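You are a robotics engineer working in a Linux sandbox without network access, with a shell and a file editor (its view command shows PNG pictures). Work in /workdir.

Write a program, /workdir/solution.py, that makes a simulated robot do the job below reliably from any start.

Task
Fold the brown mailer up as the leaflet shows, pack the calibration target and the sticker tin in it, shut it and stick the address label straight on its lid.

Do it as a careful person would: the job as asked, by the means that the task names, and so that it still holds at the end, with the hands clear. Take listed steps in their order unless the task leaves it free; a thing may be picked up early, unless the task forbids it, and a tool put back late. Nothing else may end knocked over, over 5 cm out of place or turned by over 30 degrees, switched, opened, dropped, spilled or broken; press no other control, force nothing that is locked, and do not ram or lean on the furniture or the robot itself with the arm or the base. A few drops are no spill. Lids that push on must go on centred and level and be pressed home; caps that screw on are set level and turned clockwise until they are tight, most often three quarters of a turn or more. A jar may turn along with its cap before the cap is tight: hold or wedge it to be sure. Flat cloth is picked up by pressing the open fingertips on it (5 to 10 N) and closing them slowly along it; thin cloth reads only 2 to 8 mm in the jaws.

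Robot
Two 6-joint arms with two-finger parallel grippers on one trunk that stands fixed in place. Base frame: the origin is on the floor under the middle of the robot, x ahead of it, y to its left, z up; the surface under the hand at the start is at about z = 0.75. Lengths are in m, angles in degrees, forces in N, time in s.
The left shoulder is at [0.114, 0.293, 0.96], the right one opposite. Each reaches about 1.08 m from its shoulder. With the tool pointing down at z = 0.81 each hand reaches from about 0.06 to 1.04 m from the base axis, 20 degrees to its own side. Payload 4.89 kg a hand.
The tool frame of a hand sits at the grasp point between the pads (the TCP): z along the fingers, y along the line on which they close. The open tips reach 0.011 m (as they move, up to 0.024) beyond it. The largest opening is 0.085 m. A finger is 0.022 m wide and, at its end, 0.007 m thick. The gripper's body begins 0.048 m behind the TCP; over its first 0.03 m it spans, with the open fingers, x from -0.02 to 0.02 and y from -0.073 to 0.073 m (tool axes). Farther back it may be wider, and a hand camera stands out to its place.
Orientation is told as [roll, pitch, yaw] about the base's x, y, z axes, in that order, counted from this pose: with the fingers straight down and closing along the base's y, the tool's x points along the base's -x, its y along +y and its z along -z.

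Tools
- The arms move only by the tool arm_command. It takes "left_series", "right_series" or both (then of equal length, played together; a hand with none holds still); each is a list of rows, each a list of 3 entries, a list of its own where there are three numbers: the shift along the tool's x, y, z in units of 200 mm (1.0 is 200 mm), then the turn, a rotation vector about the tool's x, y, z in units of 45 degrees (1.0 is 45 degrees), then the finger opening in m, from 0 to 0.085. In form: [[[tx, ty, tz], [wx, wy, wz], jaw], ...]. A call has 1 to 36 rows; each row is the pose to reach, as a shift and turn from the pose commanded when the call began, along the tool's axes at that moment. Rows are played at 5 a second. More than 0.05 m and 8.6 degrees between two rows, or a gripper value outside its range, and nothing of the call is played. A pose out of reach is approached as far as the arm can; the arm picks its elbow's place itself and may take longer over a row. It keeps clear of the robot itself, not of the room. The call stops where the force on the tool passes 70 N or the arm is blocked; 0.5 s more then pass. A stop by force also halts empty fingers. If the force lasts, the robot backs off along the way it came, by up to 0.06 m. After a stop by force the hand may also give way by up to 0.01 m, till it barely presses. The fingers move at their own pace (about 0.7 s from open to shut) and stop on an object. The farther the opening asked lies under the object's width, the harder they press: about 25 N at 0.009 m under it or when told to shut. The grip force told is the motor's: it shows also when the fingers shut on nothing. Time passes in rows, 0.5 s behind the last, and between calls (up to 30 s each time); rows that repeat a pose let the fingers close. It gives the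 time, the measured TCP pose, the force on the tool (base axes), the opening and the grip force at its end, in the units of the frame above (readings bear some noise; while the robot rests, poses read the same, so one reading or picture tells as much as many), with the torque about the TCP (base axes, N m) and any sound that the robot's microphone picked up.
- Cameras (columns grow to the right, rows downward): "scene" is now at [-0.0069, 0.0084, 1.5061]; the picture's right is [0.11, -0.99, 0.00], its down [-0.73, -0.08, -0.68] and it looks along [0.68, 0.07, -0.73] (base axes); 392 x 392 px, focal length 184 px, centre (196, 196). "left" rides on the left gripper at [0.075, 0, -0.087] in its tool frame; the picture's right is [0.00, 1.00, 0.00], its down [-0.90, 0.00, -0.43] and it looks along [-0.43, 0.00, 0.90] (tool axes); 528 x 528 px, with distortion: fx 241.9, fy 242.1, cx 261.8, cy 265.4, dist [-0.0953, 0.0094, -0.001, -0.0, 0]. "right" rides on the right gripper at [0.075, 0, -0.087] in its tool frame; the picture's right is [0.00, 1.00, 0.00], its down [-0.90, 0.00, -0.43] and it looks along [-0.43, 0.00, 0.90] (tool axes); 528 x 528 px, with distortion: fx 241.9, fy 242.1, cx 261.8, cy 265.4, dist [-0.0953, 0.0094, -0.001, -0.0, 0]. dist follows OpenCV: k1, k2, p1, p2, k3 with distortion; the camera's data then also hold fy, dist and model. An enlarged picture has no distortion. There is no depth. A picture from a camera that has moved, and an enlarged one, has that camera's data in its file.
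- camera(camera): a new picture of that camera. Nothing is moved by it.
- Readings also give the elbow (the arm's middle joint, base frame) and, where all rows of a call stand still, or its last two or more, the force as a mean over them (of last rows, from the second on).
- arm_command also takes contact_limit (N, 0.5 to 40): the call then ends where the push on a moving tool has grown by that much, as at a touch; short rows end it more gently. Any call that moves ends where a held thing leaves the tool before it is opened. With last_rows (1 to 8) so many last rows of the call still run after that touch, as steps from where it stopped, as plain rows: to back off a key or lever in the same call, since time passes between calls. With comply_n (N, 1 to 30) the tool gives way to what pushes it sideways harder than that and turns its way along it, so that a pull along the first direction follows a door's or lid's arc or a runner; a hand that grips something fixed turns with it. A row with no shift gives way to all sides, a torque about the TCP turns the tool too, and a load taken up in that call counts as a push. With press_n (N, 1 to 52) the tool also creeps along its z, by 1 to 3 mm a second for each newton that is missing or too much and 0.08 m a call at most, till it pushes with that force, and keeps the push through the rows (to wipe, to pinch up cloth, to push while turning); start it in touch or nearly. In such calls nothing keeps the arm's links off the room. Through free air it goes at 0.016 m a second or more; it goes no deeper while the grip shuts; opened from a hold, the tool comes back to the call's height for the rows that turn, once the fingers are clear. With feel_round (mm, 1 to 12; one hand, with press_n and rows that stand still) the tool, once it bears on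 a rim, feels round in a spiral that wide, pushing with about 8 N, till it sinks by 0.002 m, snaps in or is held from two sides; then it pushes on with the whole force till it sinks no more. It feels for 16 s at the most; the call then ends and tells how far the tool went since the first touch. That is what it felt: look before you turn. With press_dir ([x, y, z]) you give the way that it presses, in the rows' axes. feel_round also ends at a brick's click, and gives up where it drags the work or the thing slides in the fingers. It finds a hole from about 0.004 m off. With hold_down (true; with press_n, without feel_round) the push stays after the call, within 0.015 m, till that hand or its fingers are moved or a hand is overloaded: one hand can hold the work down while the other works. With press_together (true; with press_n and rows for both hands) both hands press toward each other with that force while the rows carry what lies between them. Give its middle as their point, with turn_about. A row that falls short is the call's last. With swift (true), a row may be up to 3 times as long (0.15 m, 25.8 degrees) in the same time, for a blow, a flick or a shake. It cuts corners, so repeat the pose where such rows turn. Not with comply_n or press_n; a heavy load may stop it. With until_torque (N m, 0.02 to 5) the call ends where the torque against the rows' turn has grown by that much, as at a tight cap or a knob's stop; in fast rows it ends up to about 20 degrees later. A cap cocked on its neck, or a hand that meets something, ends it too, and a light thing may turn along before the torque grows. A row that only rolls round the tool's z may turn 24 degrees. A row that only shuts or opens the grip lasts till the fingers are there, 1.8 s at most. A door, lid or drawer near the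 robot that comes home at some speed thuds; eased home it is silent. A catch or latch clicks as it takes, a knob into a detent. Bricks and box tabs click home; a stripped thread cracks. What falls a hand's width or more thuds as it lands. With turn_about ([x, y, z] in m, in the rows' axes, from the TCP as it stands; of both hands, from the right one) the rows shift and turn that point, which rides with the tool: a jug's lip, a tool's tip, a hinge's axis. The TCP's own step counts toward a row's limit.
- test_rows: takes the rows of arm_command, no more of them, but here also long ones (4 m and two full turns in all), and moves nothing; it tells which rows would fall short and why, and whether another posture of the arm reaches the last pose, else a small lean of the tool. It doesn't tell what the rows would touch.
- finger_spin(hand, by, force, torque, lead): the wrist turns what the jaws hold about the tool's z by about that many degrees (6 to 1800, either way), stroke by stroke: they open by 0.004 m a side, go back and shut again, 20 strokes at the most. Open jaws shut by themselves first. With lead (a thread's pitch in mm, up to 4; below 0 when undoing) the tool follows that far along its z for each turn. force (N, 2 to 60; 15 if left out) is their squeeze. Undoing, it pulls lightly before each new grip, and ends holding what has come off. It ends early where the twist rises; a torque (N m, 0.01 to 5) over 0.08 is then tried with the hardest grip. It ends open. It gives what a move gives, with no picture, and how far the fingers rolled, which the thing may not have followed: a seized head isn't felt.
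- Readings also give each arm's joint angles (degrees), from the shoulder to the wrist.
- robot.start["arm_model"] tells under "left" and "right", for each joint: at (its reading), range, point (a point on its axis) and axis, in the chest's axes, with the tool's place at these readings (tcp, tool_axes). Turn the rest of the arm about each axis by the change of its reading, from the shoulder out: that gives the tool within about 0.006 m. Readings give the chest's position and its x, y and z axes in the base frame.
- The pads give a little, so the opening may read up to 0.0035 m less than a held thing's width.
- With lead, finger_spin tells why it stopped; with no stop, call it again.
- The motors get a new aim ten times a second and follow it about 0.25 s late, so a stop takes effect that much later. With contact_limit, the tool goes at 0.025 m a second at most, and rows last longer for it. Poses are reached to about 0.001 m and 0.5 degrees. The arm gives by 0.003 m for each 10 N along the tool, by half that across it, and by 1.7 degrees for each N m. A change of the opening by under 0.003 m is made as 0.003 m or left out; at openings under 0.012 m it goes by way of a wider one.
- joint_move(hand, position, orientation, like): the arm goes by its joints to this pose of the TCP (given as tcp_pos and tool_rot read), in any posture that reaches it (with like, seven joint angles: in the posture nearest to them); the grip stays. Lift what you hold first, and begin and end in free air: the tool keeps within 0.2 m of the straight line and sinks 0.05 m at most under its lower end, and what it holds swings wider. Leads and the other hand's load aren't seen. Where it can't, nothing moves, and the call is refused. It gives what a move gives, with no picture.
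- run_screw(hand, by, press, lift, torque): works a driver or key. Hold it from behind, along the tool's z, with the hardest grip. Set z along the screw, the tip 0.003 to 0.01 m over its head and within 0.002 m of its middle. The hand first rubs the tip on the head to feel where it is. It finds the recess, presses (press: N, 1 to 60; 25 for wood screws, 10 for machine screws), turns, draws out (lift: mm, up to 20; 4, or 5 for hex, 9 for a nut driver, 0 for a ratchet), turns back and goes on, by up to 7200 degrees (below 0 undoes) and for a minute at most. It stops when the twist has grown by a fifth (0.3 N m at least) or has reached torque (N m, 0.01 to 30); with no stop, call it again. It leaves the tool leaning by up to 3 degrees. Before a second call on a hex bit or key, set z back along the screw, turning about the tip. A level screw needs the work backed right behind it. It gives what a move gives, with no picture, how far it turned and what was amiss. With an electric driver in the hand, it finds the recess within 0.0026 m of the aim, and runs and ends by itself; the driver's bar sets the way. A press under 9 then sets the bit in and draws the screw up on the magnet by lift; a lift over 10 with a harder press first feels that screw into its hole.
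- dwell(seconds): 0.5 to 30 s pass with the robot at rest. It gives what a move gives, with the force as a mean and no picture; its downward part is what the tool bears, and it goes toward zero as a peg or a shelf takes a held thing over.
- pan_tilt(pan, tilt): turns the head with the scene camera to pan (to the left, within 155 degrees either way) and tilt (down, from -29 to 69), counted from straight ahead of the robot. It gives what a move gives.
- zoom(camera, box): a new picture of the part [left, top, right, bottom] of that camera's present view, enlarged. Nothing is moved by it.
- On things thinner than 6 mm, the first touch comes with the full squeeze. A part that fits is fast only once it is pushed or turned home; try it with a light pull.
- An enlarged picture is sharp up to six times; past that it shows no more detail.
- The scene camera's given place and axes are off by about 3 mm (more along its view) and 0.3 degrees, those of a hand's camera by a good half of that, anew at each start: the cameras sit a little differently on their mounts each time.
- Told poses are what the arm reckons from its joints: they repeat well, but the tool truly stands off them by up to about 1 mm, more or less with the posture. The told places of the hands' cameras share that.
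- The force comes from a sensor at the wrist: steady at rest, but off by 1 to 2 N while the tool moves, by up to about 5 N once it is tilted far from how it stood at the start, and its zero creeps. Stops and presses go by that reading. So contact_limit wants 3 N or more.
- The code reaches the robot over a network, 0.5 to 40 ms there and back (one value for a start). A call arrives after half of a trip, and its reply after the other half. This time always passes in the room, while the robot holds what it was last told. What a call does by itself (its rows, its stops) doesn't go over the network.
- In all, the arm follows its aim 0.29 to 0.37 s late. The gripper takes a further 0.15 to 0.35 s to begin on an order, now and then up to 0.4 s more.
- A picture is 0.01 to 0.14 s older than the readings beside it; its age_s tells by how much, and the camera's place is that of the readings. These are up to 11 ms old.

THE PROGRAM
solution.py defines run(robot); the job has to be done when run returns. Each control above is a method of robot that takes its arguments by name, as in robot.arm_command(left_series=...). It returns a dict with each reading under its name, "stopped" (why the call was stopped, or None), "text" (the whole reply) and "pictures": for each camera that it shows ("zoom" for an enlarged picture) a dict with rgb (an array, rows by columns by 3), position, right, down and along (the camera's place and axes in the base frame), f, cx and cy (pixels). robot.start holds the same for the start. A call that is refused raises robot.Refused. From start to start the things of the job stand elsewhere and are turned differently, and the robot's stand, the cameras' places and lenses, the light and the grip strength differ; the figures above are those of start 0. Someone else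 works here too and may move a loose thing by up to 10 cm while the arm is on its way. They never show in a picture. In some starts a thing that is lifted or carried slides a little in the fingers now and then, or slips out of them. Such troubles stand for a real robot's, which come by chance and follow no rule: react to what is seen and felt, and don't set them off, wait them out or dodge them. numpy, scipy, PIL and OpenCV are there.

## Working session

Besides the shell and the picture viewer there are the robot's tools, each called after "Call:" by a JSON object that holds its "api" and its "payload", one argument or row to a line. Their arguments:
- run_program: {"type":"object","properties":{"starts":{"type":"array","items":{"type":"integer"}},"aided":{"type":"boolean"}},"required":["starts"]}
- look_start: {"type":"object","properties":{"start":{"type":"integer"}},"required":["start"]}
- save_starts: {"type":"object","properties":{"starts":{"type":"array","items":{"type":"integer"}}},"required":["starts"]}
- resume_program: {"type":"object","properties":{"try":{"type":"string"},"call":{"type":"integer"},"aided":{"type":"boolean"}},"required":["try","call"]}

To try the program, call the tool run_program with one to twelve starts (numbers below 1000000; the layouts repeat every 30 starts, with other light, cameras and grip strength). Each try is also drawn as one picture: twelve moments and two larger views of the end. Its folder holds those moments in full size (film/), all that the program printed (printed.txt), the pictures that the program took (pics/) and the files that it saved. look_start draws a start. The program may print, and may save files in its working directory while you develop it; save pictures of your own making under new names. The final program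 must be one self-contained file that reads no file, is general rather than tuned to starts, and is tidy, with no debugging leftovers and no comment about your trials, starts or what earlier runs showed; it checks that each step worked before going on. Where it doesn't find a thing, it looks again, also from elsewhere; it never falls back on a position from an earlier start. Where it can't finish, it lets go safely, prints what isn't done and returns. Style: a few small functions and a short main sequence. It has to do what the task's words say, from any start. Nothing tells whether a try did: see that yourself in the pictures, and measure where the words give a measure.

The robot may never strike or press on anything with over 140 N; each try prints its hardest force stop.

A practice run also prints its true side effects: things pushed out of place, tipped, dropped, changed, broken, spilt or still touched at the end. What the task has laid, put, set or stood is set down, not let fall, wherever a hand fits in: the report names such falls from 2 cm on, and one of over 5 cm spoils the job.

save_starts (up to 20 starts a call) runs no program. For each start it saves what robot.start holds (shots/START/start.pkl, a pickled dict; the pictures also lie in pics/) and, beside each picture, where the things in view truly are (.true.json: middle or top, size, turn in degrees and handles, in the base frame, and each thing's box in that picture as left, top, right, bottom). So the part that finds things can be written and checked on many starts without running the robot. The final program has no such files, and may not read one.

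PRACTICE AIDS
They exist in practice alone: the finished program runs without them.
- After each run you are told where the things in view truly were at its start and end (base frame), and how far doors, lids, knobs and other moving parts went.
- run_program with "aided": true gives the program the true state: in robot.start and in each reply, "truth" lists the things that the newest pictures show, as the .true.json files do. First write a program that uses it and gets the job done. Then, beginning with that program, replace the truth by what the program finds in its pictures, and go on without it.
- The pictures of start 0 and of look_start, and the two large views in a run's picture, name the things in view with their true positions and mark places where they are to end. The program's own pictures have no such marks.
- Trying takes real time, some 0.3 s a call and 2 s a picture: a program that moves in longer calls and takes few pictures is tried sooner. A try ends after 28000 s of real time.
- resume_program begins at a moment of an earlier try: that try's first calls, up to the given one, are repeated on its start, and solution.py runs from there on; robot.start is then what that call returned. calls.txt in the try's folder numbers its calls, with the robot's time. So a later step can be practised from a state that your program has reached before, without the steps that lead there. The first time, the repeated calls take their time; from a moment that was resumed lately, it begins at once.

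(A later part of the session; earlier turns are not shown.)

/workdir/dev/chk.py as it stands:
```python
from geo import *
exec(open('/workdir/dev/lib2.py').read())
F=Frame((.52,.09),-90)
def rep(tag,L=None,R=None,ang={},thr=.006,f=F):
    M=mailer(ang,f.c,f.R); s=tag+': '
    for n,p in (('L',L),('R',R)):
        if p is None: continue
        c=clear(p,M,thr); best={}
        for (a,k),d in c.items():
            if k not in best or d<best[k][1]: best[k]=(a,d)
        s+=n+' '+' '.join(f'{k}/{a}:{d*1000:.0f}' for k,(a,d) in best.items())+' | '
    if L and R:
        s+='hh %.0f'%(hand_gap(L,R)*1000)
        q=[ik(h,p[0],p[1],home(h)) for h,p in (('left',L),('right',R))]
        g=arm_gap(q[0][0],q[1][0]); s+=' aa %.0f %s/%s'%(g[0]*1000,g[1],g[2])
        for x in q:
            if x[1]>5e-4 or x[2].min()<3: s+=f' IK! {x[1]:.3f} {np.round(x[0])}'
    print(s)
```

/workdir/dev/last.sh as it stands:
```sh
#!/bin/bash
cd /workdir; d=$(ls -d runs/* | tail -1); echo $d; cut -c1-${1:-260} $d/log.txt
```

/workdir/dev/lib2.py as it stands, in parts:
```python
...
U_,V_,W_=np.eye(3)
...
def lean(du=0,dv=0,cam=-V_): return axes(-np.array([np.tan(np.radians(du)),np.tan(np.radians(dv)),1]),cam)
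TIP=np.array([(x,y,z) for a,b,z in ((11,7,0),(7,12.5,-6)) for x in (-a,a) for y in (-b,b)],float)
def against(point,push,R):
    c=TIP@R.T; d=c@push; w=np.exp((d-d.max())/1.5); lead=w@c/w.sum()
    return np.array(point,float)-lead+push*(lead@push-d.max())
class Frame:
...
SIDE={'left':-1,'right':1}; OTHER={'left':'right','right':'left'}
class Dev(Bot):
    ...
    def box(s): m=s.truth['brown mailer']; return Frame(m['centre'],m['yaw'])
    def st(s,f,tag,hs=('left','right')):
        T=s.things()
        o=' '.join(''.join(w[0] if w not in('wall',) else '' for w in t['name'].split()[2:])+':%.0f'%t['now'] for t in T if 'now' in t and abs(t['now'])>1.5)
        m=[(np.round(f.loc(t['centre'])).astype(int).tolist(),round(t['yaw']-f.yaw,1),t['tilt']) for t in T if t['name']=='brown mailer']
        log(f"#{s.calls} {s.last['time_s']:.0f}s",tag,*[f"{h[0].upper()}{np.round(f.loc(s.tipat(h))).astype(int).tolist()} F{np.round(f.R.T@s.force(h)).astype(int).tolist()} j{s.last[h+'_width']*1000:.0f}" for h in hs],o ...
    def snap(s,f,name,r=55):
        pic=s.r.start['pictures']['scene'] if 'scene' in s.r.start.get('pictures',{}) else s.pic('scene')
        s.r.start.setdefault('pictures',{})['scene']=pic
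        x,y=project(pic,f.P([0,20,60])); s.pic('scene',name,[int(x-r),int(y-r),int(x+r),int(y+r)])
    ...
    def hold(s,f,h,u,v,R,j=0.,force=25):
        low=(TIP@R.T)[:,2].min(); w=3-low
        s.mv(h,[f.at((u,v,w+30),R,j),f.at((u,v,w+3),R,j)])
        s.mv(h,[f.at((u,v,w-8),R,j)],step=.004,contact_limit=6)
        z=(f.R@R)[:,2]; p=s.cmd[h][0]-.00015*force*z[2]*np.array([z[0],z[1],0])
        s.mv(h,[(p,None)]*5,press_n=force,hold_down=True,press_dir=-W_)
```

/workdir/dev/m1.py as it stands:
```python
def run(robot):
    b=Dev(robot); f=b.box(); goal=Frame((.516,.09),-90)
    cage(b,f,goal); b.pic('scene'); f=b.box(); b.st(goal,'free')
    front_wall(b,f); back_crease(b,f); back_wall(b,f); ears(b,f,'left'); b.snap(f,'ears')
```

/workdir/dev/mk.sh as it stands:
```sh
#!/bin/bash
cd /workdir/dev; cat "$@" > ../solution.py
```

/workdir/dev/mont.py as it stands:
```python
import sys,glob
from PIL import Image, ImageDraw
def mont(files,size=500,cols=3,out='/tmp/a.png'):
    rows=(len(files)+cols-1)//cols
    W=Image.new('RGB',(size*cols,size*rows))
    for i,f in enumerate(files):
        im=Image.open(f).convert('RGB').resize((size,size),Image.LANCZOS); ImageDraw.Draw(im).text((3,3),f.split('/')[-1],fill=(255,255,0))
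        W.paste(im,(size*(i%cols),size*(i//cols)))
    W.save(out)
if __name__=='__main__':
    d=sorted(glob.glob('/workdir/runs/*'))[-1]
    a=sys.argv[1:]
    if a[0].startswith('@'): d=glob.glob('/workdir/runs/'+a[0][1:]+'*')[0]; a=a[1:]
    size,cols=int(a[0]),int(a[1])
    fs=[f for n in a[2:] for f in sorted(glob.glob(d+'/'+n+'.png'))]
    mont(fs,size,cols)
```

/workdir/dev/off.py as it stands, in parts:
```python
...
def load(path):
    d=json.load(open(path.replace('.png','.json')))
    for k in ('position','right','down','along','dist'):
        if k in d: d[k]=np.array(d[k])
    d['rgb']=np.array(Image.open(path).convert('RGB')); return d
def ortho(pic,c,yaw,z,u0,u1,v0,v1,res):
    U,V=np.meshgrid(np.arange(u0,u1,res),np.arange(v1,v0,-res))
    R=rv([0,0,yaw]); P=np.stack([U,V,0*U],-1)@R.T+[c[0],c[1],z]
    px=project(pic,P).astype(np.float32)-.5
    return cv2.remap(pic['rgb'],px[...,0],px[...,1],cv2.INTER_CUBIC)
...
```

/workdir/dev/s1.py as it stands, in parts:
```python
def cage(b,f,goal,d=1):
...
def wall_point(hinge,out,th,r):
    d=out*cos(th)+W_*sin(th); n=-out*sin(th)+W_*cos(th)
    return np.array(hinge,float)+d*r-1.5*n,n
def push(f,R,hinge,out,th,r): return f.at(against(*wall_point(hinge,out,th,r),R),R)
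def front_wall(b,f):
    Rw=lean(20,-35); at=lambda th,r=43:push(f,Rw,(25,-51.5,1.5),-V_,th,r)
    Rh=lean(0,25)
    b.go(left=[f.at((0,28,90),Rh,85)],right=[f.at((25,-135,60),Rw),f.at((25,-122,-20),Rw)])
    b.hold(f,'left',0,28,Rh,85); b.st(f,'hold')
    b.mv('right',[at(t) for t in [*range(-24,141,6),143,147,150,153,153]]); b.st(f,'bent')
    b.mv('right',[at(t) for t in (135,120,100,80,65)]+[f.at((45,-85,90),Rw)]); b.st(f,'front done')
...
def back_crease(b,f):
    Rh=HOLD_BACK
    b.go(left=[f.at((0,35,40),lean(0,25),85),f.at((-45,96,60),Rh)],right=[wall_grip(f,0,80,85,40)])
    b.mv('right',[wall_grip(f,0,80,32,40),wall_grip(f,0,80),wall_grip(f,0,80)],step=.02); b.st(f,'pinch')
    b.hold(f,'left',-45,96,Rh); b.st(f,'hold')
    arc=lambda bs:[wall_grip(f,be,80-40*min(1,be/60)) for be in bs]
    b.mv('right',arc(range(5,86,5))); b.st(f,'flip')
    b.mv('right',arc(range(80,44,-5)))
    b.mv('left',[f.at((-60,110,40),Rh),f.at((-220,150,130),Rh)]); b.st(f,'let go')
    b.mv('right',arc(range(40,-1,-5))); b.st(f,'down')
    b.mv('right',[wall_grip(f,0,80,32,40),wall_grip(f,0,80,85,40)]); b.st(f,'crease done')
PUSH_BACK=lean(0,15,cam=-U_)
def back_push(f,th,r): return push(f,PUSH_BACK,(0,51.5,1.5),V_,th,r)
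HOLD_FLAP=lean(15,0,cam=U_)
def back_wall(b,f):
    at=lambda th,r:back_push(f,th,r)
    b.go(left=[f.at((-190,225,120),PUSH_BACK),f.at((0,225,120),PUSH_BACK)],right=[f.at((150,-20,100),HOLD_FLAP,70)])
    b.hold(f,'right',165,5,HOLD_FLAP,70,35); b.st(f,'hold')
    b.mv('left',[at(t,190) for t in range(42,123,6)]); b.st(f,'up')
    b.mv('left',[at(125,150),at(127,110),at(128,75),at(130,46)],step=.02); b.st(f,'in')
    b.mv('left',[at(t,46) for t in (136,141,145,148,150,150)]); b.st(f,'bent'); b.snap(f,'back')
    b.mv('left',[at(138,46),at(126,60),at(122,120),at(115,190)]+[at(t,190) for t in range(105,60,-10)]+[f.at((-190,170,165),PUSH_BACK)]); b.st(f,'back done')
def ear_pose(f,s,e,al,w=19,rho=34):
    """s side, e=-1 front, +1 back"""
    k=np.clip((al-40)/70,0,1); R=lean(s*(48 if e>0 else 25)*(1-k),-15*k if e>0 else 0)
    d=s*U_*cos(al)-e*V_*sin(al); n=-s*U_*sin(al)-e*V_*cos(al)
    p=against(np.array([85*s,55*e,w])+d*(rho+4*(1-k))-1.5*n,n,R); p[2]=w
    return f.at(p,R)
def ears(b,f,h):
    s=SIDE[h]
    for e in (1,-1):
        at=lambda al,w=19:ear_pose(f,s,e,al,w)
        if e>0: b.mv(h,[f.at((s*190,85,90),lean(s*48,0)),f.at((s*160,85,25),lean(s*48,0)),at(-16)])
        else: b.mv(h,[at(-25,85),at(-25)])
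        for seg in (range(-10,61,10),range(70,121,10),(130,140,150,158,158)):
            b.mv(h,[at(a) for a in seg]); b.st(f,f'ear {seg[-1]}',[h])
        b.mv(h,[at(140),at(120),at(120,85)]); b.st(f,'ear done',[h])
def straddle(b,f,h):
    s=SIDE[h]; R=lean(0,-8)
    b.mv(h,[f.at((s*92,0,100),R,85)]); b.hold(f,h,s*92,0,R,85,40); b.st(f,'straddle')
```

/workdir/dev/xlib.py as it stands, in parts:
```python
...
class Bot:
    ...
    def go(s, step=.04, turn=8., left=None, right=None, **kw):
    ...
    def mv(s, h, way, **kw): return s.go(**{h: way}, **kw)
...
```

Call:
{"api": "run_program", "payload": {
  "starts": [4],
  "aided": true
}}

```text
start 4: the program crashed; ended at 17 s after 10 calls; force stops 1, the hardest at 70 N; side effects: pk mailer is still touched; picture: runs/019_start4/film.png
truly, at the start (base frame, m): brown mailer middle [0.635, 0.08, 0.751], turned -104.0 degrees; calibration target middle [0.701, 0.436, 0.766], turned -68.0 degrees; brown mailer inside top [0.639, 0.079, 0.753], turned -104.0 degrees; sticker tin middle [0.783, 0.462, 0.766], turned -80.0 degrees; address label middle [0.649, -0.209, 0.825], turned -128.0 degrees; brown mailer right inner wall middle [0.591, -0.096, 0.751], turned to -0.0 degrees (shut 90.0, open 0.0); brown mailer right wall top middle [0.599, -0.066, 0.751], turned to -0.0 degrees (shut 90.0, open 0.0); brown mailer right outer wall middle [0.606, -0.034, 0.751], turned to -0.0 degrees (shut 90.0, open 0.0); label feeder middle [0.697, -0.247, 0.787], turned -128.0 degrees; brown mailer right front ear middle [0.532, -0.005, 0.751], turned to -0.0 degrees (shut 90.0, open 0.0); brown mailer right back ear middle [0.686, -0.044, 0.751], turned to 0.0 degrees (shut 90.0, open 0.0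); kitting board middle [0.738, 0.448, 0.754], turned -73.0 degrees; brown mailer left inner wall middle [0.679, 0.256, 0.751], turned to -0.0 degrees (shut 90.0, open 0.0); brown mailer right lid wing middle [0.766, -0.054, 0.751], turned to 0.0 degrees (shut 90.0, open 0.0); brown mailer front wall middle [0.557, 0.099, 0.751], turned to 0.0 degrees (shut 90.0, open 0.0); brown mailer left wall top middle [0.671, 0.225, 0.751], turned to -0.0 degrees (shut 90.0, open 0.0)
truly, at the end (base frame, m): brown mailer middle [0.525, 0.088, 0.751], turned -89.0 degrees; calibration target middle [0.701, 0.436, 0.766], turned -68.0 degrees; brown mailer inside top [0.529, 0.088, 0.753], turned -89.0 degrees; sticker tin middle [0.783, 0.462, 0.766], turned -80.0 degrees; address label middle [0.649, -0.209, 0.825], turned -128.0 degrees; brown mailer front wall middle [0.445, 0.086, 0.752], turned to 0.9 degrees (shut 90.0, open 0.0); brown mailer back wall middle [0.606, 0.09, 0.752], turned to 0.0 degrees (shut 90.0, open 0.0); brown mailer right front ear middle [0.449, -0.021, 0.752], turned to 0.0 degrees (shut 90.0, open 0.0); brown mailer left back ear middle [0.602, 0.198, 0.752], turned to 0.1 degrees (shut 90.0, open 0.0); brown mailer right back ear middle [0.607, -0.017, 0.752], turned to 0.5 degrees (shut 90.0, open 0.0); brown mailer left outer wall middle [0.522, 0.206, 0.752], turned to 0.1 degrees (shut 90.0, open 0.0); brown mailer right outer wall middle [0.528, -0.029, 0.752], turned to 0.2 degrees (shut 90.0, open 0.0); brown mailer lid middle [0.685, 0.092, 0.752], turned to -0.0 degrees (shut 90.0, open 0.0); brown mailer left front ear middle [0.444, 0.194, 0.752], turned to -0.4 degrees (shut 90.0, open 0.0); brown mailer left wall top middle [0.522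, 0.238, 0.752], turned to -0.0 degrees (shut 90.0, open 0.0); brown mailer right wall top middle [0.529, -0.062, 0.752], turned to 0.0 degrees (shut 90.0, open 0.0)
truly, parts that move: brown mailer right inner wall turns from 90 (shut) to 0 (open) degrees: -0 at the start, -0 to -0 on the way, 0 at the end; brown mailer right wall top turns from 90 (shut) to 0 (open) degrees: -0 at the start, -0 to -0 on the way, 0 at the end; brown mailer right outer wall turns from 90 (shut) to 0 (open) degrees: -0 at the start, -0 to 0.2 on the way, 0.2 at the end; brown mailer right front ear turns from 90 (shut) to 0 (open) degrees: -0 at the start, -0 to -0 on the way, 0 at the end; brown mailer right back ear turns from 90 (shut) to 0 (open) degrees: 0 at the start, 0 to 0.5 on the way, 0.5 at the end; brown mailer left inner wall turns from 90 (shut) to 0 (open) degrees: -0 at the start, -0 to -0 on the way, 0 at the end; brown mailer right lid wing turns from 90 (shut) to 0 (open) degrees: 0 at the start, 0 to 0 on the way, 0 at the end; brown mailer front wall turns from 90 (shut) to 0 (open) degrees: 0 at the start, -0.1 to 0.9 on the way, 0.9 at the end
Traceback (most recent call last):
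  File "solution.py", line 199, in run
    front_wall(b,f); back_crease(b,f); back_wall(b,f); ears(b,f,'left'); b.snap(f,'ears')
    ~~~~~~~~~~^^^^^
  File "solution.py", line 149, in front_wall
    b.mv('right',[at(t) for t in [*range(-24,141,6),143,147,150,153,153]]); b.st(f,'bent')
    ~~~~^^^^^^^^^^^^^^^^^^^^^^^^^^^^^^^^^^^^^^^^^^^^^^^^^^^^^^^^^^^^^^^^^^
  File "solution.py", line 69, in mv
    def mv(s, h, way, **kw): return s.go(**{h: way}, **kw)
                                    ~~~~^^^^^^^^^^^^^^^^^^
  File "solution.py", line 63, in go
    r = s.call({h: p[i:i+36] for h, p in paths.items()}, **kw)
  File "solution.py", line 108, in call
    if 'out of reach' in r['text'] or (r['stopped'] and 'contact_limit' not in kw and 'held thing' not in r['stopped']): raise RuntimeError(r['text'][:200])
                                                                                                                         ^^^^^^^^^^^^^^^^^^^^^^^^^^^^^^^^^^^
RuntimeError: time_s: 17.1
left_tcp_pos: [0.5545, 0.0891, 0.767]
left_tool_rot: [-0.2, 24.5, -0.9]
left_wrist_force: [-0.7, -1.6, 3.7]
left_ft_torque: [0.41, -0.15, -0.14]
left_width: 0.0857
left_grip_force: 0.7
le
```

```bash
cd /workdir; dev/last.sh; python dev/mont.py 600 2 back ears
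```

```text
runs/019_start4
#2 4s caged L[-140, -65, 0] F[-3, -3, 6] j0 R[140, 65, 0] F[2, 2, 5] j0  [([0, 0, 1], 0.0, 0)]
#3 8s moved L[-139, -65, -2] F[-1, 0, 0] j0 R[140, 66, 0] F[2, 3, 5] j0  [([0, 5, 2], -1.0, 0)]
#5 9s free L[-145, -70, 150] F[0, 0, 0] j0 R[144, 69, 150] F[0, 0, 0] j0  [([0, 5, 2], -1.0, 0)]
#9 16s hold L[0, 28, 7] F[-1, -6, 25] j86 R[25, -123, -20] F[-1, 0, 1] j0  [([0, 0, 1], 0.0, 0)]
  [9] stopped in row 3 (left hand): the force on the tool passed its limit at 70 N (the readings are from after the stop); the commanded pose is now the measured oneTraceback (most recent call last):
    fh = fp.fileno()
         ^^^^^^^^^
AttributeError: '_idat' object has no attribute 'fileno'

During handling of the above exception, another exception occurred:

Traceback (most recent call last):
  File "/workdir/dev/mont.py", line 16, in <module>
    mont(fs,size,cols)
    ~~~~^^^^^^^^^^^^^^
  File "/workdir/dev/mont.py", line 9, in mont
    W.save(out)
    ~~~~~~^^^^^
ValueError: cannot write empty image
```

View /tmp/a.png

```bash
cd /workdir; cat runs/019_start4/calls.txt | tail -5; head -c 1500 runs/019_start4/printed.txt; ls runs/019_start4/film; cat runs/013_start4/log.txt | cut -c1-220 | tail -12; cat dev/e8.py
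```

```text
6 12.0 s arm_command
7 13.3 s arm_command
8 14.4 s arm_command
9 16.1 s arm_command
10 17.1 s arm_command
Traceback (most recent call last):
  File "solution.py", line 199, in run
    front_wall(b,f); back_crease(b,f); back_wall(b,f); ears(b,f,'left'); b.snap(f,'ears')
    ~~~~~~~~~~^^^^^
  File "solution.py", line 149, in front_wall
    b.mv('right',[at(t) for t in [*range(-24,141,6),143,147,150,153,153]]); b.st(f,'bent')
    ~~~~^^^^^^^^^^^^^^^^^^^^^^^^^^^^^^^^^^^^^^^^^^^^^^^^^^^^^^^^^^^^^^^^^^
  File "solution.py", line 69, in mv
    def mv(s, h, way, **kw): return s.go(**{h: way}, **kw)
                                    ~~~~^^^^^^^^^^^^^^^^^^
  File "solution.py", line 63, in go
    r = s.call({h: p[i:i+36] for h, p in paths.items()}, **kw)
  File "solution.py", line 108, in call
    if 'out of reach' in r['text'] or (r['stopped'] and 'contact_limit' not in kw and 'held thing' not in r['stopped']): raise RuntimeError(r['text'][:200])
                                                                                                                         ^^^^^^^^^^^^^^^^^^^^^^^^^^^^^^^^^^^
RuntimeError: time_s: 17.1
left_tcp_pos: [0.5545, 0.0891, 0.767]
left_tool_rot: [-0.2, 24.5, -0.9]
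left_wrist_force: [-0.7, -1.6, 3.7]
left_ft_torque: [0.41, -0.15, -0.14]
left_width: 0.0857
left_grip_force: 0.7
le
00_0s.png
01_0s.png
02_8s.png
03_8s.png
04_8s.png
05_9s.png
06_9s.png
07_14s.png
08_14s.png
09_14s.png
10_17s.png
11_17s.png
  [34] stops so far: 1, the hardest at 70 N
#36 56s lift r [ 20.3 232.3  41.2] F[ 0.4  0.2 -0.3] {'tfp': 1.0} [([-0.0, 1.0, 1.0], -106.0, 0)]
  [35] stops so far: 1, the hardest at 70 N
#37 57s lift r [ 20.5 229.1  53. ] F[ 0.   0.  -0.3] {'tfp': 1.0} [([-0.0, 1.0, 1.0], -106.0, 0)]
  [36] stops so far: 1, the hardest at 70 N
#38 58s lift r [ 20.6 225.6  65. ] F[-0.1  0.1  0. ] {'tfp': 1.0} [([-0.0, 1.0, 1.0], -106.0, 0)]
  [37] stops so far: 1, the hardest at 70 N
#39 59s lift r [ 19.6 221.6  76.6] F[-0.4 -0.2 -0.3] {'tfp': 1.0} [([-0.0, 1.0, 1.0], -106.0, 0)]
  [38] stops so far: 1, the hardest at 70 N
#40 61s lift r [ 20.2 218.5  89.3] F[-0.4  0.4  0. ] {'tfp': 1.0} [([-0.0, 1.0, 1.0], -106.0, 0)]
  [39] stops so far: 1, the hardest at 70 N
#41 62s released r [ 20.3 248.5  88.7] F[ 0.6 -0.2  0. ] {'tfp': 1.0} [([-0.0, 1.0, 1.0], -106.0, 0)]
def run(robot):
    x = Ctx(robot); b = x.b; P = x.P; U,V,W = x.Rm.T; st = x.st
    Rd = axes(-W, -V); j=.085; h=('right',)
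    b.go(left=[([.55,.42,1.0],R0)], right=[tip(P(0,30,100),Rd,j),tip(P(0,30,10),Rd,j)])
    b.mv('right',[tip(P(0,30,-5),Rd,j)],step=.005,contact_limit=3); st('touch',h)
    for n,d,step in ((5,-.03,.005),(12,.03,.005),(25,-.03,.005),(12,.03,.015)):
        b.mv('right',[(None,None)]*3,press_n=n); st('press',h)
        p,R=b.cmd['right']; b.mv('right',[(p+V*d,R)],step=step,press_n=n); st(('drag',n,d),h)
    p,R=b.cmd['right']; b.mv('right',[(p,rv([0,0,30])@R)],turn=5,press_n=12); st('turn30',h)
    p,R=b.cmd['right']; b.mv('right',[(p,rv([0,0,-16])@R)],turn=5,press_n=12); st('turn-16',h)
    p,R=b.cmd['right']; b.mv('right',[(p+[-.05,0,0],R)],step=.008,press_n=12); st('drag',h)
    p,R=b.cmd['right']; b.mv('right',[(p+W*.05,R)]); st('up',h)
    m = b.truth['brown mailer']; x.set(m['centre'],m['yaw']); U,V,W = x.Rm.T
    Rh = axes(-W*np.cos(.4)+U*np.sin(.4), -U)
    def edge(dirn,xax,al=8,j=.05):
        a=np.radians(al); R = axes(-W*np.cos(a)+dirn*np.sin(a), xax)
        sg = np.sign(R[:,1]@dirn); off = -sg*R[:,1]*j/2 + R[:,2]*reach(j)
        return lambda u,v,w: (P(u,v,w)-off, R, j)
    at = edge(-U,-V)
    b.go(left=[tip(P(-30,0,100),Rh,.06),tip(P(-30,0,12),Rh,.06)], right=[at(213,-22,60),at(213,-22,8)])
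    b.mv('left',[tip(P(-30,0,-5),Rh,.06)],step=.005,contact_limit=3)
    b.mv('left',[(None,None)]*5,press_n=25,hold_down=True,press_dir=-W); st('hold')
    b.pic('right')
    b.mv('right',[at(213,-22,-5)],step=.003,contact_limit=3); st('table',h)
    p,R = b.cmd['right']; p=p+W*.0003
    b.mv('right',[(p-U*.012,R)],step=.001,contact_limit=3); st('edge',h)
    for k in range(7):
        p,R = b.cmd['right']; b.mv('right',[(p,R),(p+W*.008,R)] if k==0 else [(p+W*.008,R)],step=.004,press_n=4,press_dir=-U); st('lift',h)
    p,R = b.cmd['right']; b.mv('right',[(p+U*.03,R)],step=.01); st('released',h)
    at = edge(-V,U)
    b.mv('right',[(p+U*.03+W*.1,R),at(20,265,100),at(20,265,8)]); b.pic('right')
    b.mv('right',[at(20,265,-5)],step=.003,contact_limit=3); st('table',h)
    p,R = b.cmd['right']; p=p+W*.0003
    b.mv('right',[(p-V*.012,R)],step=.001,contact_limit=3); st('edge',h)
    for k in range(7):
        p,R = b.cmd['right']; b.mv('right',[(p,R),(p+W*.012,R)] if k==0 else [(p+W*.012,R)],step=.004,press_n=4,press_dir=-V); st('lift',h)
    p,R = b.cmd['right']; b.mv('right',[(p+V*.03,R)],step=.01); st('released',h)
```

```bash
cd /workdir/dev; sed -i "s/f.at((0,28,90),Rh,85)/f.at((10,28,90),Rh,50)/; s/b.hold(f,'left',0,28,Rh,85)/b.hold(f,'left',10,28,Rh,50,20)/; s/f.at((0,35,40),lean(0,25),85)/f.at((10,35,40),lean(0,25),50)/; s/HOLD_FLAP,70,35/HOLD_FLAP,70,25/; s/b.hold(f,'left',-45,96,Rh)/b.hold(f,'left',-45,96,Rh,0,15)/" s1.py; sed -i "s/raise RuntimeError(r\['text'\]\[:200\])/log(r['text']); raise SystemExit('stop')/; s/if 'out of reach' in r\['text'\] or (r\['stopped'\] and 'contact_limit' not in kw and 'held thing' not in r\['stopped'\]): log/if 'out of reach' in r['text'] or (r['stopped'] and 'contact_limit' not in kw and 'held thing' not in r['stopped']): log/"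 lib2.py; sed -i 's/-.00015\*force/-.0003*force/' lib2.py; grep -n "SystemExit\|0003" lib2.py; ./mk.sh xlib.py lib2.py s1.py m1.py
```

```text
19:        if 'out of reach' in r['text'] or (r['stopped'] and 'contact_limit' not in kw and 'held thing' not in r['stopped']): log(r['text']); raise SystemExit('stop')
40:        z=(f.R@R)[:,2]; p=s.cmd[h][0]-.0003*force*z[2]*np.array([z[0],z[1],0])
```

Call:
{"api": "run_program", "payload": {
  "starts": [4],
  "aided": true
}}

```text
start 4: the program ran to its end; ended at 91 s after 42 calls; force stops 0; side effects: pk mailer right inner is still touched; picture: runs/020_start4/film.png
truly, at the start (base frame, m): brown mailer middle [0.635, 0.08, 0.751], turned -104.0 degrees; calibration target middle [0.701, 0.436, 0.766], turned -68.0 degrees; brown mailer inside top [0.639, 0.079, 0.753], turned -104.0 degrees; sticker tin middle [0.783, 0.462, 0.766], turned -80.0 degrees; address label middle [0.649, -0.209, 0.825], turned -128.0 degrees; brown mailer right inner wall middle [0.591, -0.096, 0.751], turned to -0.0 degrees (shut 90.0, open 0.0); brown mailer right wall top middle [0.599, -0.066, 0.751], turned to -0.0 degrees (shut 90.0, open 0.0); brown mailer right outer wall middle [0.606, -0.034, 0.751], turned to -0.0 degrees (shut 90.0, open 0.0); label feeder middle [0.697, -0.247, 0.787], turned -128.0 degrees; brown mailer right front ear middle [0.532, -0.005, 0.751], turned to -0.0 degrees (shut 90.0, open 0.0); brown mailer right back ear middle [0.686, -0.044, 0.751], turned to 0.0 degrees (shut 90.0, open 0.0); kitting board middle [0.738, 0.448, 0.754], turned -73.0 degrees; brown mailer left inner wall middle [0.679, 0.256, 0.751], turned to -0.0 degrees (shut 90.0, open 0.0); brown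 mailer right lid wing middle [0.766, -0.054, 0.751], turned to 0.0 degrees (shut 90.0, open 0.0); brown mailer front wall middle [0.557, 0.099, 0.751], turned to 0.0 degrees (shut 90.0, open 0.0); brown mailer left wall top middle [0.671, 0.225, 0.751], turned to -0.0 degrees (shut 90.0, open 0.0)
truly, at the end (base frame, m): brown mailer middle [0.523, 0.084, 0.752], turned -92.0 degrees; calibration target middle [0.701, 0.436, 0.766], turned -68.0 degrees; brown mailer inside top [0.527, 0.084, 0.753], turned -92.0 degrees; sticker tin middle [0.783, 0.462, 0.766], turned -80.0 degrees; brown mailer right wall top middle [0.517, -0.066, 0.751], turned to -0.8 degrees (shut 90.0, open 0.0); brown mailer right inner wall middle [0.516, -0.097, 0.751], turned to 0.9 degrees (shut 90.0, open 0.0); brown mailer right outer wall middle [0.519, -0.033, 0.752], turned to -0.0 degrees (shut 90.0, open 0.0); brown mailer left front ear middle [0.484, 0.175, 0.786], turned to 79.3 degrees (shut 90.0, open 0.0); brown mailer right back ear middle [0.594, -0.026, 0.766], turned to 0.2 degrees (shut 90.0, open 0.0); brown mailer right front ear middle [0.455, -0.02, 0.776], turned to -3.2 degrees (shut 90.0, open 0.0); brown mailer left outer wall middle [0.528, 0.202, 0.752], turned to 0.1 degrees (shut 90.0, open 0.0); brown mailer front wall middle [0.46, 0.087, 0.778], turned to 65.6 degrees (shut 90.0, open 0.0); brown mailer left wall top middle [0.53, 0.234, 0.752], turned to -0.0 degrees (shut 90.0, open 0.0); brown mailer left back ear middle [0.603, 0.188, 0.766], turned to -0.3 degrees (shut 90.0, open 0.0); brown mailer left inner wall middle [0.531, 0.265, 0.752], turned to -0.0 degrees (shut 90.0, open 0.0); brown mailer right lid wing middle [0.662, -0.02, 0.809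], turned to 0.0 degrees (shut 90.0, open 0.0)
truly, parts that move: brown mailer right inner wall turns from 90 (shut) to 0 (open) degrees: -0 at the start, -0 to 0.9 on the way, 0.9 at the end; brown mailer right wall top turns from 90 (shut) to 0 (open) degrees: -0 at the start, -0.8 to -0 on the way, -0.8 at the end; brown mailer right outer wall turns from 90 (shut) to 0 (open) degrees: -0 at the start, -0.1 to 0.2 on the way, -0 at the end; brown mailer right front ear turns from 90 (shut) to 0 (open) degrees: -0 at the start, -16.7 to -0 on the way, -3.2 at the end; brown mailer right back ear turns from 90 (shut) to 0 (open) degrees: 0 at the start, 0 to 0.2 on the way, 0.2 at the end; brown mailer left inner wall turns from 90 (shut) to 0 (open) degrees: -0 at the start, -0 to -0 on the way, -0 at the end; brown mailer right lid wing turns from 90 (shut) to 0 (open) degrees: 0 at the start, 0 to 0 on the way, 0 at the end; brown mailer front wall turns from 90 (shut) to 0 (open) degrees: 0 at the start, -0.2 to 142.7 on the way, 65.6 at the end
```

```bash
cd /workdir; dev/last.sh; python dev/mont.py 600 2 back ears 2>/dev/null
```

```text
runs/020_start4
#2 4s caged L[-140, -65, 0] F[-3, -3, 5] j0 R[141, 66, 0] F[2, 2, 4] j0  [([0, 0, 1], 0.0, 0)]
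#3 8s moved L[-139, -65, -2] F[-2, 0, 0] j0 R[140, 66, 0] F[2, 3, 5] j0  [([0, 5, 2], -1.0, 0)]
#5 9s free L[-144, -70, 150] F[0, 0, 0] j0 R[145, 69, 150] F[0, -1, 0] j0  [([0, 5, 2], -1.0, 0)]
#9 17s hold L[10, 28, 7] F[0, -1, 20] j52 R[25, -123, -20] F[-1, 0, 1] j0  [([0, 0, 1], 0.0, 0)]
#10 24s bent L[11, 31, 7] F[2, 5, 19] j52 R[18, -14, 30] F[-3, -12, 4] j0 f:143 rfe:-17 lfe:-17 [([2, 5, 1], 2.0, 0)]
#11 26s front done L[11, 30, 7] F[2, 4, 19] j52 R[45, -85, 91] F[-1, 0, 1] j0 f:73 rfe:-3 lfe:-3 [([2, 5, 1], 2.0, 0)]
  [11] stopped in row 3 (left hand): the held thing left the tool; the commanded pose is now the measured one
#14 33s pinch L[-45, 96, 60] F[4, -1, -3] j0 R[45, -57, 33] F[-1, 1, 3] j3 f:80 rfe:-3 lfe:-3 [([4, 1, 2], 0.0, 0)]
#17 37s hold L[-45, 97, 7] F[1, -1, 16] j0 R[45, -57, 33] F[0, 1, 1] j3 f:80 rfe:-3 [([4, 0, 2], 0.0, 0)]
#18 41s flip L[-45, 97, 7] F[1, 0, 13] j0 R[46, 59, 131] F[1, -2, 1] j3 f:42 rfe:-3 b:83 lfe:-3 [([5, 47, 53], 0.0, 83)]
#20 46s let go L[-219, 150, 127] F[4, 0, -2] j0 R[45, -19, 106] F[0, 0, 1] j3 f:52 rfe:-3 lfe:-3 b:42 [([5, 16, 39], 0.0, 43)]
#21 48s down L[-219, 150, 127] F[4, 0, -2] j0 R[45, -57, 34] F[0, 0, 2] j3 f:80 rfe:-3 b:33 lfe:-3 [([5, 0, 2], 0.0, 0)]
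#22 49s crease done L[-219, 150, 127] F[4, 0, -3] j0 R[45, -67, 85] F[0, 0, 0] j40 f:73 rfe:-3 lfe:-3 b:33 [([5, 0, 1], 0.0, 0)]
  OFF left [-0.0011 -0.0016 -0.0022] 0.33174133243607873
#26 57s hold L[2, 223, 118] F[1, 0, -1] j0 R[165, 5, 5] F[6, -2, 25] j73 rfe:-3 f:73 b:33 [([4, 0, 2], 0.0, 0)]
#27 60s up L[0, -34, 162] F[1, 0, -1] j0 R[165, 5, 5] F[6, -2, 26] j73 rfe:-3 f:73 b:33 lfe:-3 [([4, 0, 2], 0.0, 0)]
#28 63s in L[1, 31, 35] F[1, -1, -1] j0 R[165, 5, 5] F[6, -2, 26] j73 b:33 rfe:-3 f:73 [([4, 0, 2], 0.0, 0)]
#29 65s bent L[1, 18, 25] F[1, 0, 0] j0 R[165, 5, 5] F[5, -2, 26] j73 b:33 f:73 rfe:-3 lfe:-3 [([4, 0, 2], 0.0, 0)]
#31 69s back done L[-189, 169, 165] F[2, -1, 0] j0 R[165, 5, 5] F[7, -2, 26] j73 rfe:-3 f:73 b:33 [([4, 0, 2], 0.0, 0)]
#33 75s ear 60 L[-111, 33, 19] F[2, 2, -2] j0 rfe:-3 lfe:-3 [([6, 1, 2], -1.0, 0)]
#34 77s ear 120 L[-81, 17, 19] F[-2, 1, 1] j0 lfe:-3 rfe:-3 f:73 [([6, 1, 2], -1.0, 0)]
#35 79s ear 158 L[-61, 30, 19] F[-2, 1, 1] j0 rfe:-3 b:32 lfe:-3 f:73 [([6, 1, 2], -1.0, 0)]
#36 81s ear done L[-81, 18, 85] F[-2, 1, 1] j0 rfe:-3 lfe:-3 f:73 [([6, 1, 2], -1.0, 0)]
#38 85s ear 60 L[-113, -32, 18] F[0, 1, 0] j0 lfe:49 rfe:-3 f:79 [([6, 2, 2], -1.0, 0)]
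#39 87s ear 120 L[-81, -17, 18] F[-2, 0, 1] j0 lfe:114 rfe:-3 f:78 [([6, 3, 2], -1.0, 0)]
#40 89s ear 158 L[-61, -30, 19] F[-1, 1, 0] j0 lfe:154 f:66 rfe:-3 [([6, 2, 2], -1.0, 0)]
#41 90s ear done L[-81, -18, 85] F[0, 0, 0] j0 lfe:79 rfe:-3 f:66 [([6, 2, 2], -1.0, 0)]
```

```bash
cd /workdir/dev; python - <<'E'
s=open('s1.py').read()
a=s.index('PUSH_BACK=')
b_=s.index('def ear_pose')
s=s[:a]+'''def back_push(f,th,r):
    k=np.clip((th-50)/70,0,1); return push(f,lean(-45+20*k,20*k,cam=-U_),(-55+35*k,51.5,1.5),V_,th,r)
HOLD_FLAP=lean(15,0,cam=U_)
def back_wall(b,f):
    at=lambda th,r:back_push(f,th,r); R=lean(-45,0,cam=-U_)
    b.go(left=[f.at((-150,222,60),R),at(17,180)],right=[f.at((150,-20,100),HOLD_FLAP,70)])
    b.hold(f,'right',165,5,HOLD_FLAP,70,25); b.st(f,'hold')
    b.mv('left',[at(t,180) for t in range(24,123,6)]); b.st(f,'up')
    b.mv('left',[at(125,150),at(127,110),at(128,75),at(130,46)],step=.02); b.st(f,'in')
    b.mv('left',[at(t,46) for t in (136,141,145,147)+(148,)*10]); b.st(f,'bent')
    b.mv('left',[at(138,46),at(126,60),at(122,120),at(115,180)]+[at(t,180) for t in range(105,55,-8)]+[f.at((-190,150,160),lean(-45,0,cam=-U_))]); b.st(f,'back done')
'''+s[b_:]
s=s.replace("143,147,150,153,153]])","143,147]+[150]*10])").replace("b.hold(f,'left',10,28,Rh,50,20)","b.hold(f,'left',10,28,Rh,50,28)")
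s=s.replace("arc(range(5,86,5))","arc([*range(5,86,5)]+[85]*6)").replace("(130,140,150,158,158)","(130,140,150)+(160,)*7")
s=s.replace("f.at((-220,150,130),Rh)","f.at((-190,190,100),lean(-45,0,cam=-U_))")
a=s.index('def straddle')
s=s[:a]+'''def straddle(b,f,h):
    s=SIDE[h]; R=lean(0,-8)
    b.mv(h,[f.at((s*92,0,100),R,80)]); b.hold(f,h,s*92,0,R,80,30); b.st(f,'straddle')
def side_raise(f,s,th):
    R=lean(s*20,-40); p=against(*wall_point((s*88.3,0,1.5),s*U_,th,40),R); p[1]=-39-(TIP@R.T)[:,1].max()
    return f.at(p,R)
def side_over(f,s,x,w,du,dv=-8,v=-5):
    R=lean(s*du,dv); p=against((s*x,v,w),-s*U_*.8-W_*.6,R); p[1]=v; return f.at(p,R)
def side_jaws(f,s,inner,outer,w,j=None): return f.at((s*(inner+outer)/2,-5,w),lean(0,-8),outer-inner if j is None else j)
def side(b,f,h):
    s=SIDE[h]; R=lean(s*20,-40)
    b.mv(h,[f.at((s*140,-60,100),R),f.at((s*140,-85,30),R),f.at((s*130,-70,-22),R),side_raise(f,s,-28)]); b.st(f,'under')
    b.mv(h,[side_raise(f,s,t) for t in range(-21,85,7)]+[side_raise(f,s,87)]); b.st(f,'raised'); b.snap(f,h+'1')
    b.mv(h,[side_over(f,s,96,60,20,-30,-30),side_over(f,s,94,92,20)],step=.012); b.st(f,'up')
    b.mv(h,[side_over(f,s,x,w,d) for x,w,d in ((84,92,17),(74,89,12),(65,82,6),(58,73,0),(55,66,0))],step=.008); b.st(f,'over'); b.snap(f,h+'2')
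    b.mv(h,[side_jaws(f,s,56,56+j,66) for j in (10,20,30,42,42)]); b.st(f,'opened')
    for i,o,w in ((56,98,54),(59,95,43),(66,92,33),(72,91,27)):
        b.mv(h,[side_jaws(f,s,i,o,w)],step=.005); b.st(f,'roll')
    b.snap(f,h+'3')
    b.mv(h,[side_jaws(f,s,80,89.8,27,0)]*6); b.st(f,'pinch')
    b.mv(h,[side_jaws(f,s,70,100,27)]); b.st(f,'open')
    b.mv(h,[side_jaws(f,s,70,100,100)]); b.st(f,'side done'); b.snap(f,h+'4')
'''
open('s1.py','w').write(s)
E
sed -i 's/-.0003\*force/-.0002*force/' lib2.py
cat > m1.py <<'E'
def run(robot):
    b=Dev(robot); f=b.box(); goal=Frame((.516,.09),-90)
    cage(b,f,goal); b.pic('scene'); f=b.box(); b.st(goal,'free')
    front_wall(b,f); back_crease(b,f); b.pic('scene'); f=b.box(); back_wall(b,f); ears(b,f,'left'); b.snap(f,'ears')
E
cat > /tmp/c.py <<'E'
import sys; sys.path.insert(0,'/workdir/dev')
from chk import *
exec(open('/workdir/dev/s1.py').read())
H=F.at((165,5,6),HOLD_FLAP,70)
for th,r in ((17,180),(33,180),(60,180),(90,180),(120,180),(125,150),(127,110),(130,46),(141,46)):
    rep(f'back{th},{r}',back_push(F,th,r),H,{'front':78,'back':max(th,30)},thr=.008)
H=F.at((-92,0,5),lean(0,-8),80); A={'front':72,'back':75,'earBR':90,'earFR':90,'earBL':85,'earFL':85}
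for th in (-28,0,30,60,87): rep(f'raise{th}',H,side_raise(F,1,th),dict(A,outR=max(th,0)))
rep('up',H,side_over(F,1,96,60,20,-30,-30),dict(A,outR=84))
rep('up',H,side_over(F,1,94,92,20),dict(A,outR=86))
rep('over',H,side_over(F,1,55,66,0),dict(A,outR=90,topR=40,inR=40))
rep('open',H,side_jaws(F,1,56,98,66),dict(A,outR=90,topR=40,inR=40))
rep('roll',H,side_jaws(F,1,66,92,33),dict(A,outR=90,topR=75,inR=75))
rep('pinch',H,side_jaws(F,1,80,89.8,27),dict(A,outR=90,topR=90,inR=90))
pic=load(glob.glob('/workdir/runs/017*/pics/*right.png')[-1]) if 0 else load(sorted(glob.glob('/workdir/runs/017*/pics/*right.png'))[-1])
im=ortho(pic,[0,0],-90,.75,.15,.3,.44,.54,.001).mean(2); print('edge',.54-.001*np.abs(np.diff(im,axis=0)).argmax(0)[::30])
E
python /tmp/c.py;  ./mk.sh xlib.py lib2.py s1.py m1.py
```

```text
back17,180: L tuck/link-:8 | R topR/pad-:6 inR/pad-:0 | hh 266 aa 326 w3/w3
back33,180: L tuck/pad+:-5 | R topR/pad-:6 inR/pad-:0 | hh 258 aa 319 w3/w3
back60,180: L tuck/pad-:-4 | R topR/pad-:6 inR/pad-:0 | hh 223 aa 298 w3/w3
back90,180: L tuck/heel-:-1 | R topR/pad-:6 inR/pad-:0 | hh 172 aa 249 w3/w3
back120,180: L tuck/pad-:0 | R topR/pad-:6 inR/pad-:0 | hh 143 aa 201 w3/w3
back125,150: L lid/pad-:0 tuck/tongue-:3 | R topR/pad-:6 inR/pad-:0 | hh 137 aa 192 w3/w3
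back127,110: L lid/pad-:0 | R topR/pad-:6 inR/pad-:0 | hh 139 aa 184 w3/w3
back130,46: L back/pad-:0 lid/tongue-:5 | R topR/pad-:6 inR/pad-:0 | hh 150 aa 181 w3/w3
back141,46: L back/pad-:1 lid/tongue-:6 | R topR/pad-:6 inR/pad-:0 | hh 148 aa 178 w3/w3
raise-28: L outL/pad+:0 base/pad-:1 | R outR/pad+:-1 | hh 117 aa 180 w3/w3
raise0: L outL/pad+:0 base/pad-:1 | R outR/pad+:-4 topR/pad-:-3 inR/pad-:2 | hh 138 aa 202 w3/w3
raise30: L outL/pad+:0 base/pad-:1 | R outR/pad+:-4 topR/pad+:1 inR/pad-:4 | hh 133 aa 196 w3/w3
raise60: L outL/pad+:0 base/pad-:1 | R outR/tongue+:-1 topR/pad+:4 | hh 124 aa 183 w3/w3
raise87: L outL/pad+:0 base/pad-:1 | R outR/tongue+:1 earFR/tongue+:6 topR/tongue+:6 | hh 113 aa 168 w3/w3
up: L outL/pad+:0 base/pad-:1 | R outR/pad+:1 topR/tongue+:-0 inR/heel+:-5 | hh 112 aa 159 w3/w3
up: L outL/pad+:0 base/pad-:1 | R inR/tongue+:-3 | hh 112 aa 152 w3/w3
over: L outL/pad+:0 base/pad-:1 | R inR/pad-:-5 topR/tongue-:5 | hh 47 aa 73 w2/w3
open: L outL/pad+:0 base/pad-:1 | R inR/pad+:-4 | hh 46 aa 84 w2/w3
roll: L outL/pad+:0 base/pad-:1 | R inR/pad+:-2 earFR/pad-:5 outR/pad-:2 topR/pad-:2 | hh 38 aa 86 w2/w3
pinch: L outL/pad+:0 base/pad-:1 | R earFR/pad-:3 earBR/pad-:5 topR/pad+:-0 inR/pad+:-0 outR/pad-:-0 | hh 39 aa 92 w2/w3
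edge [0.492 0.492 0.492 0.492 0.492]
```

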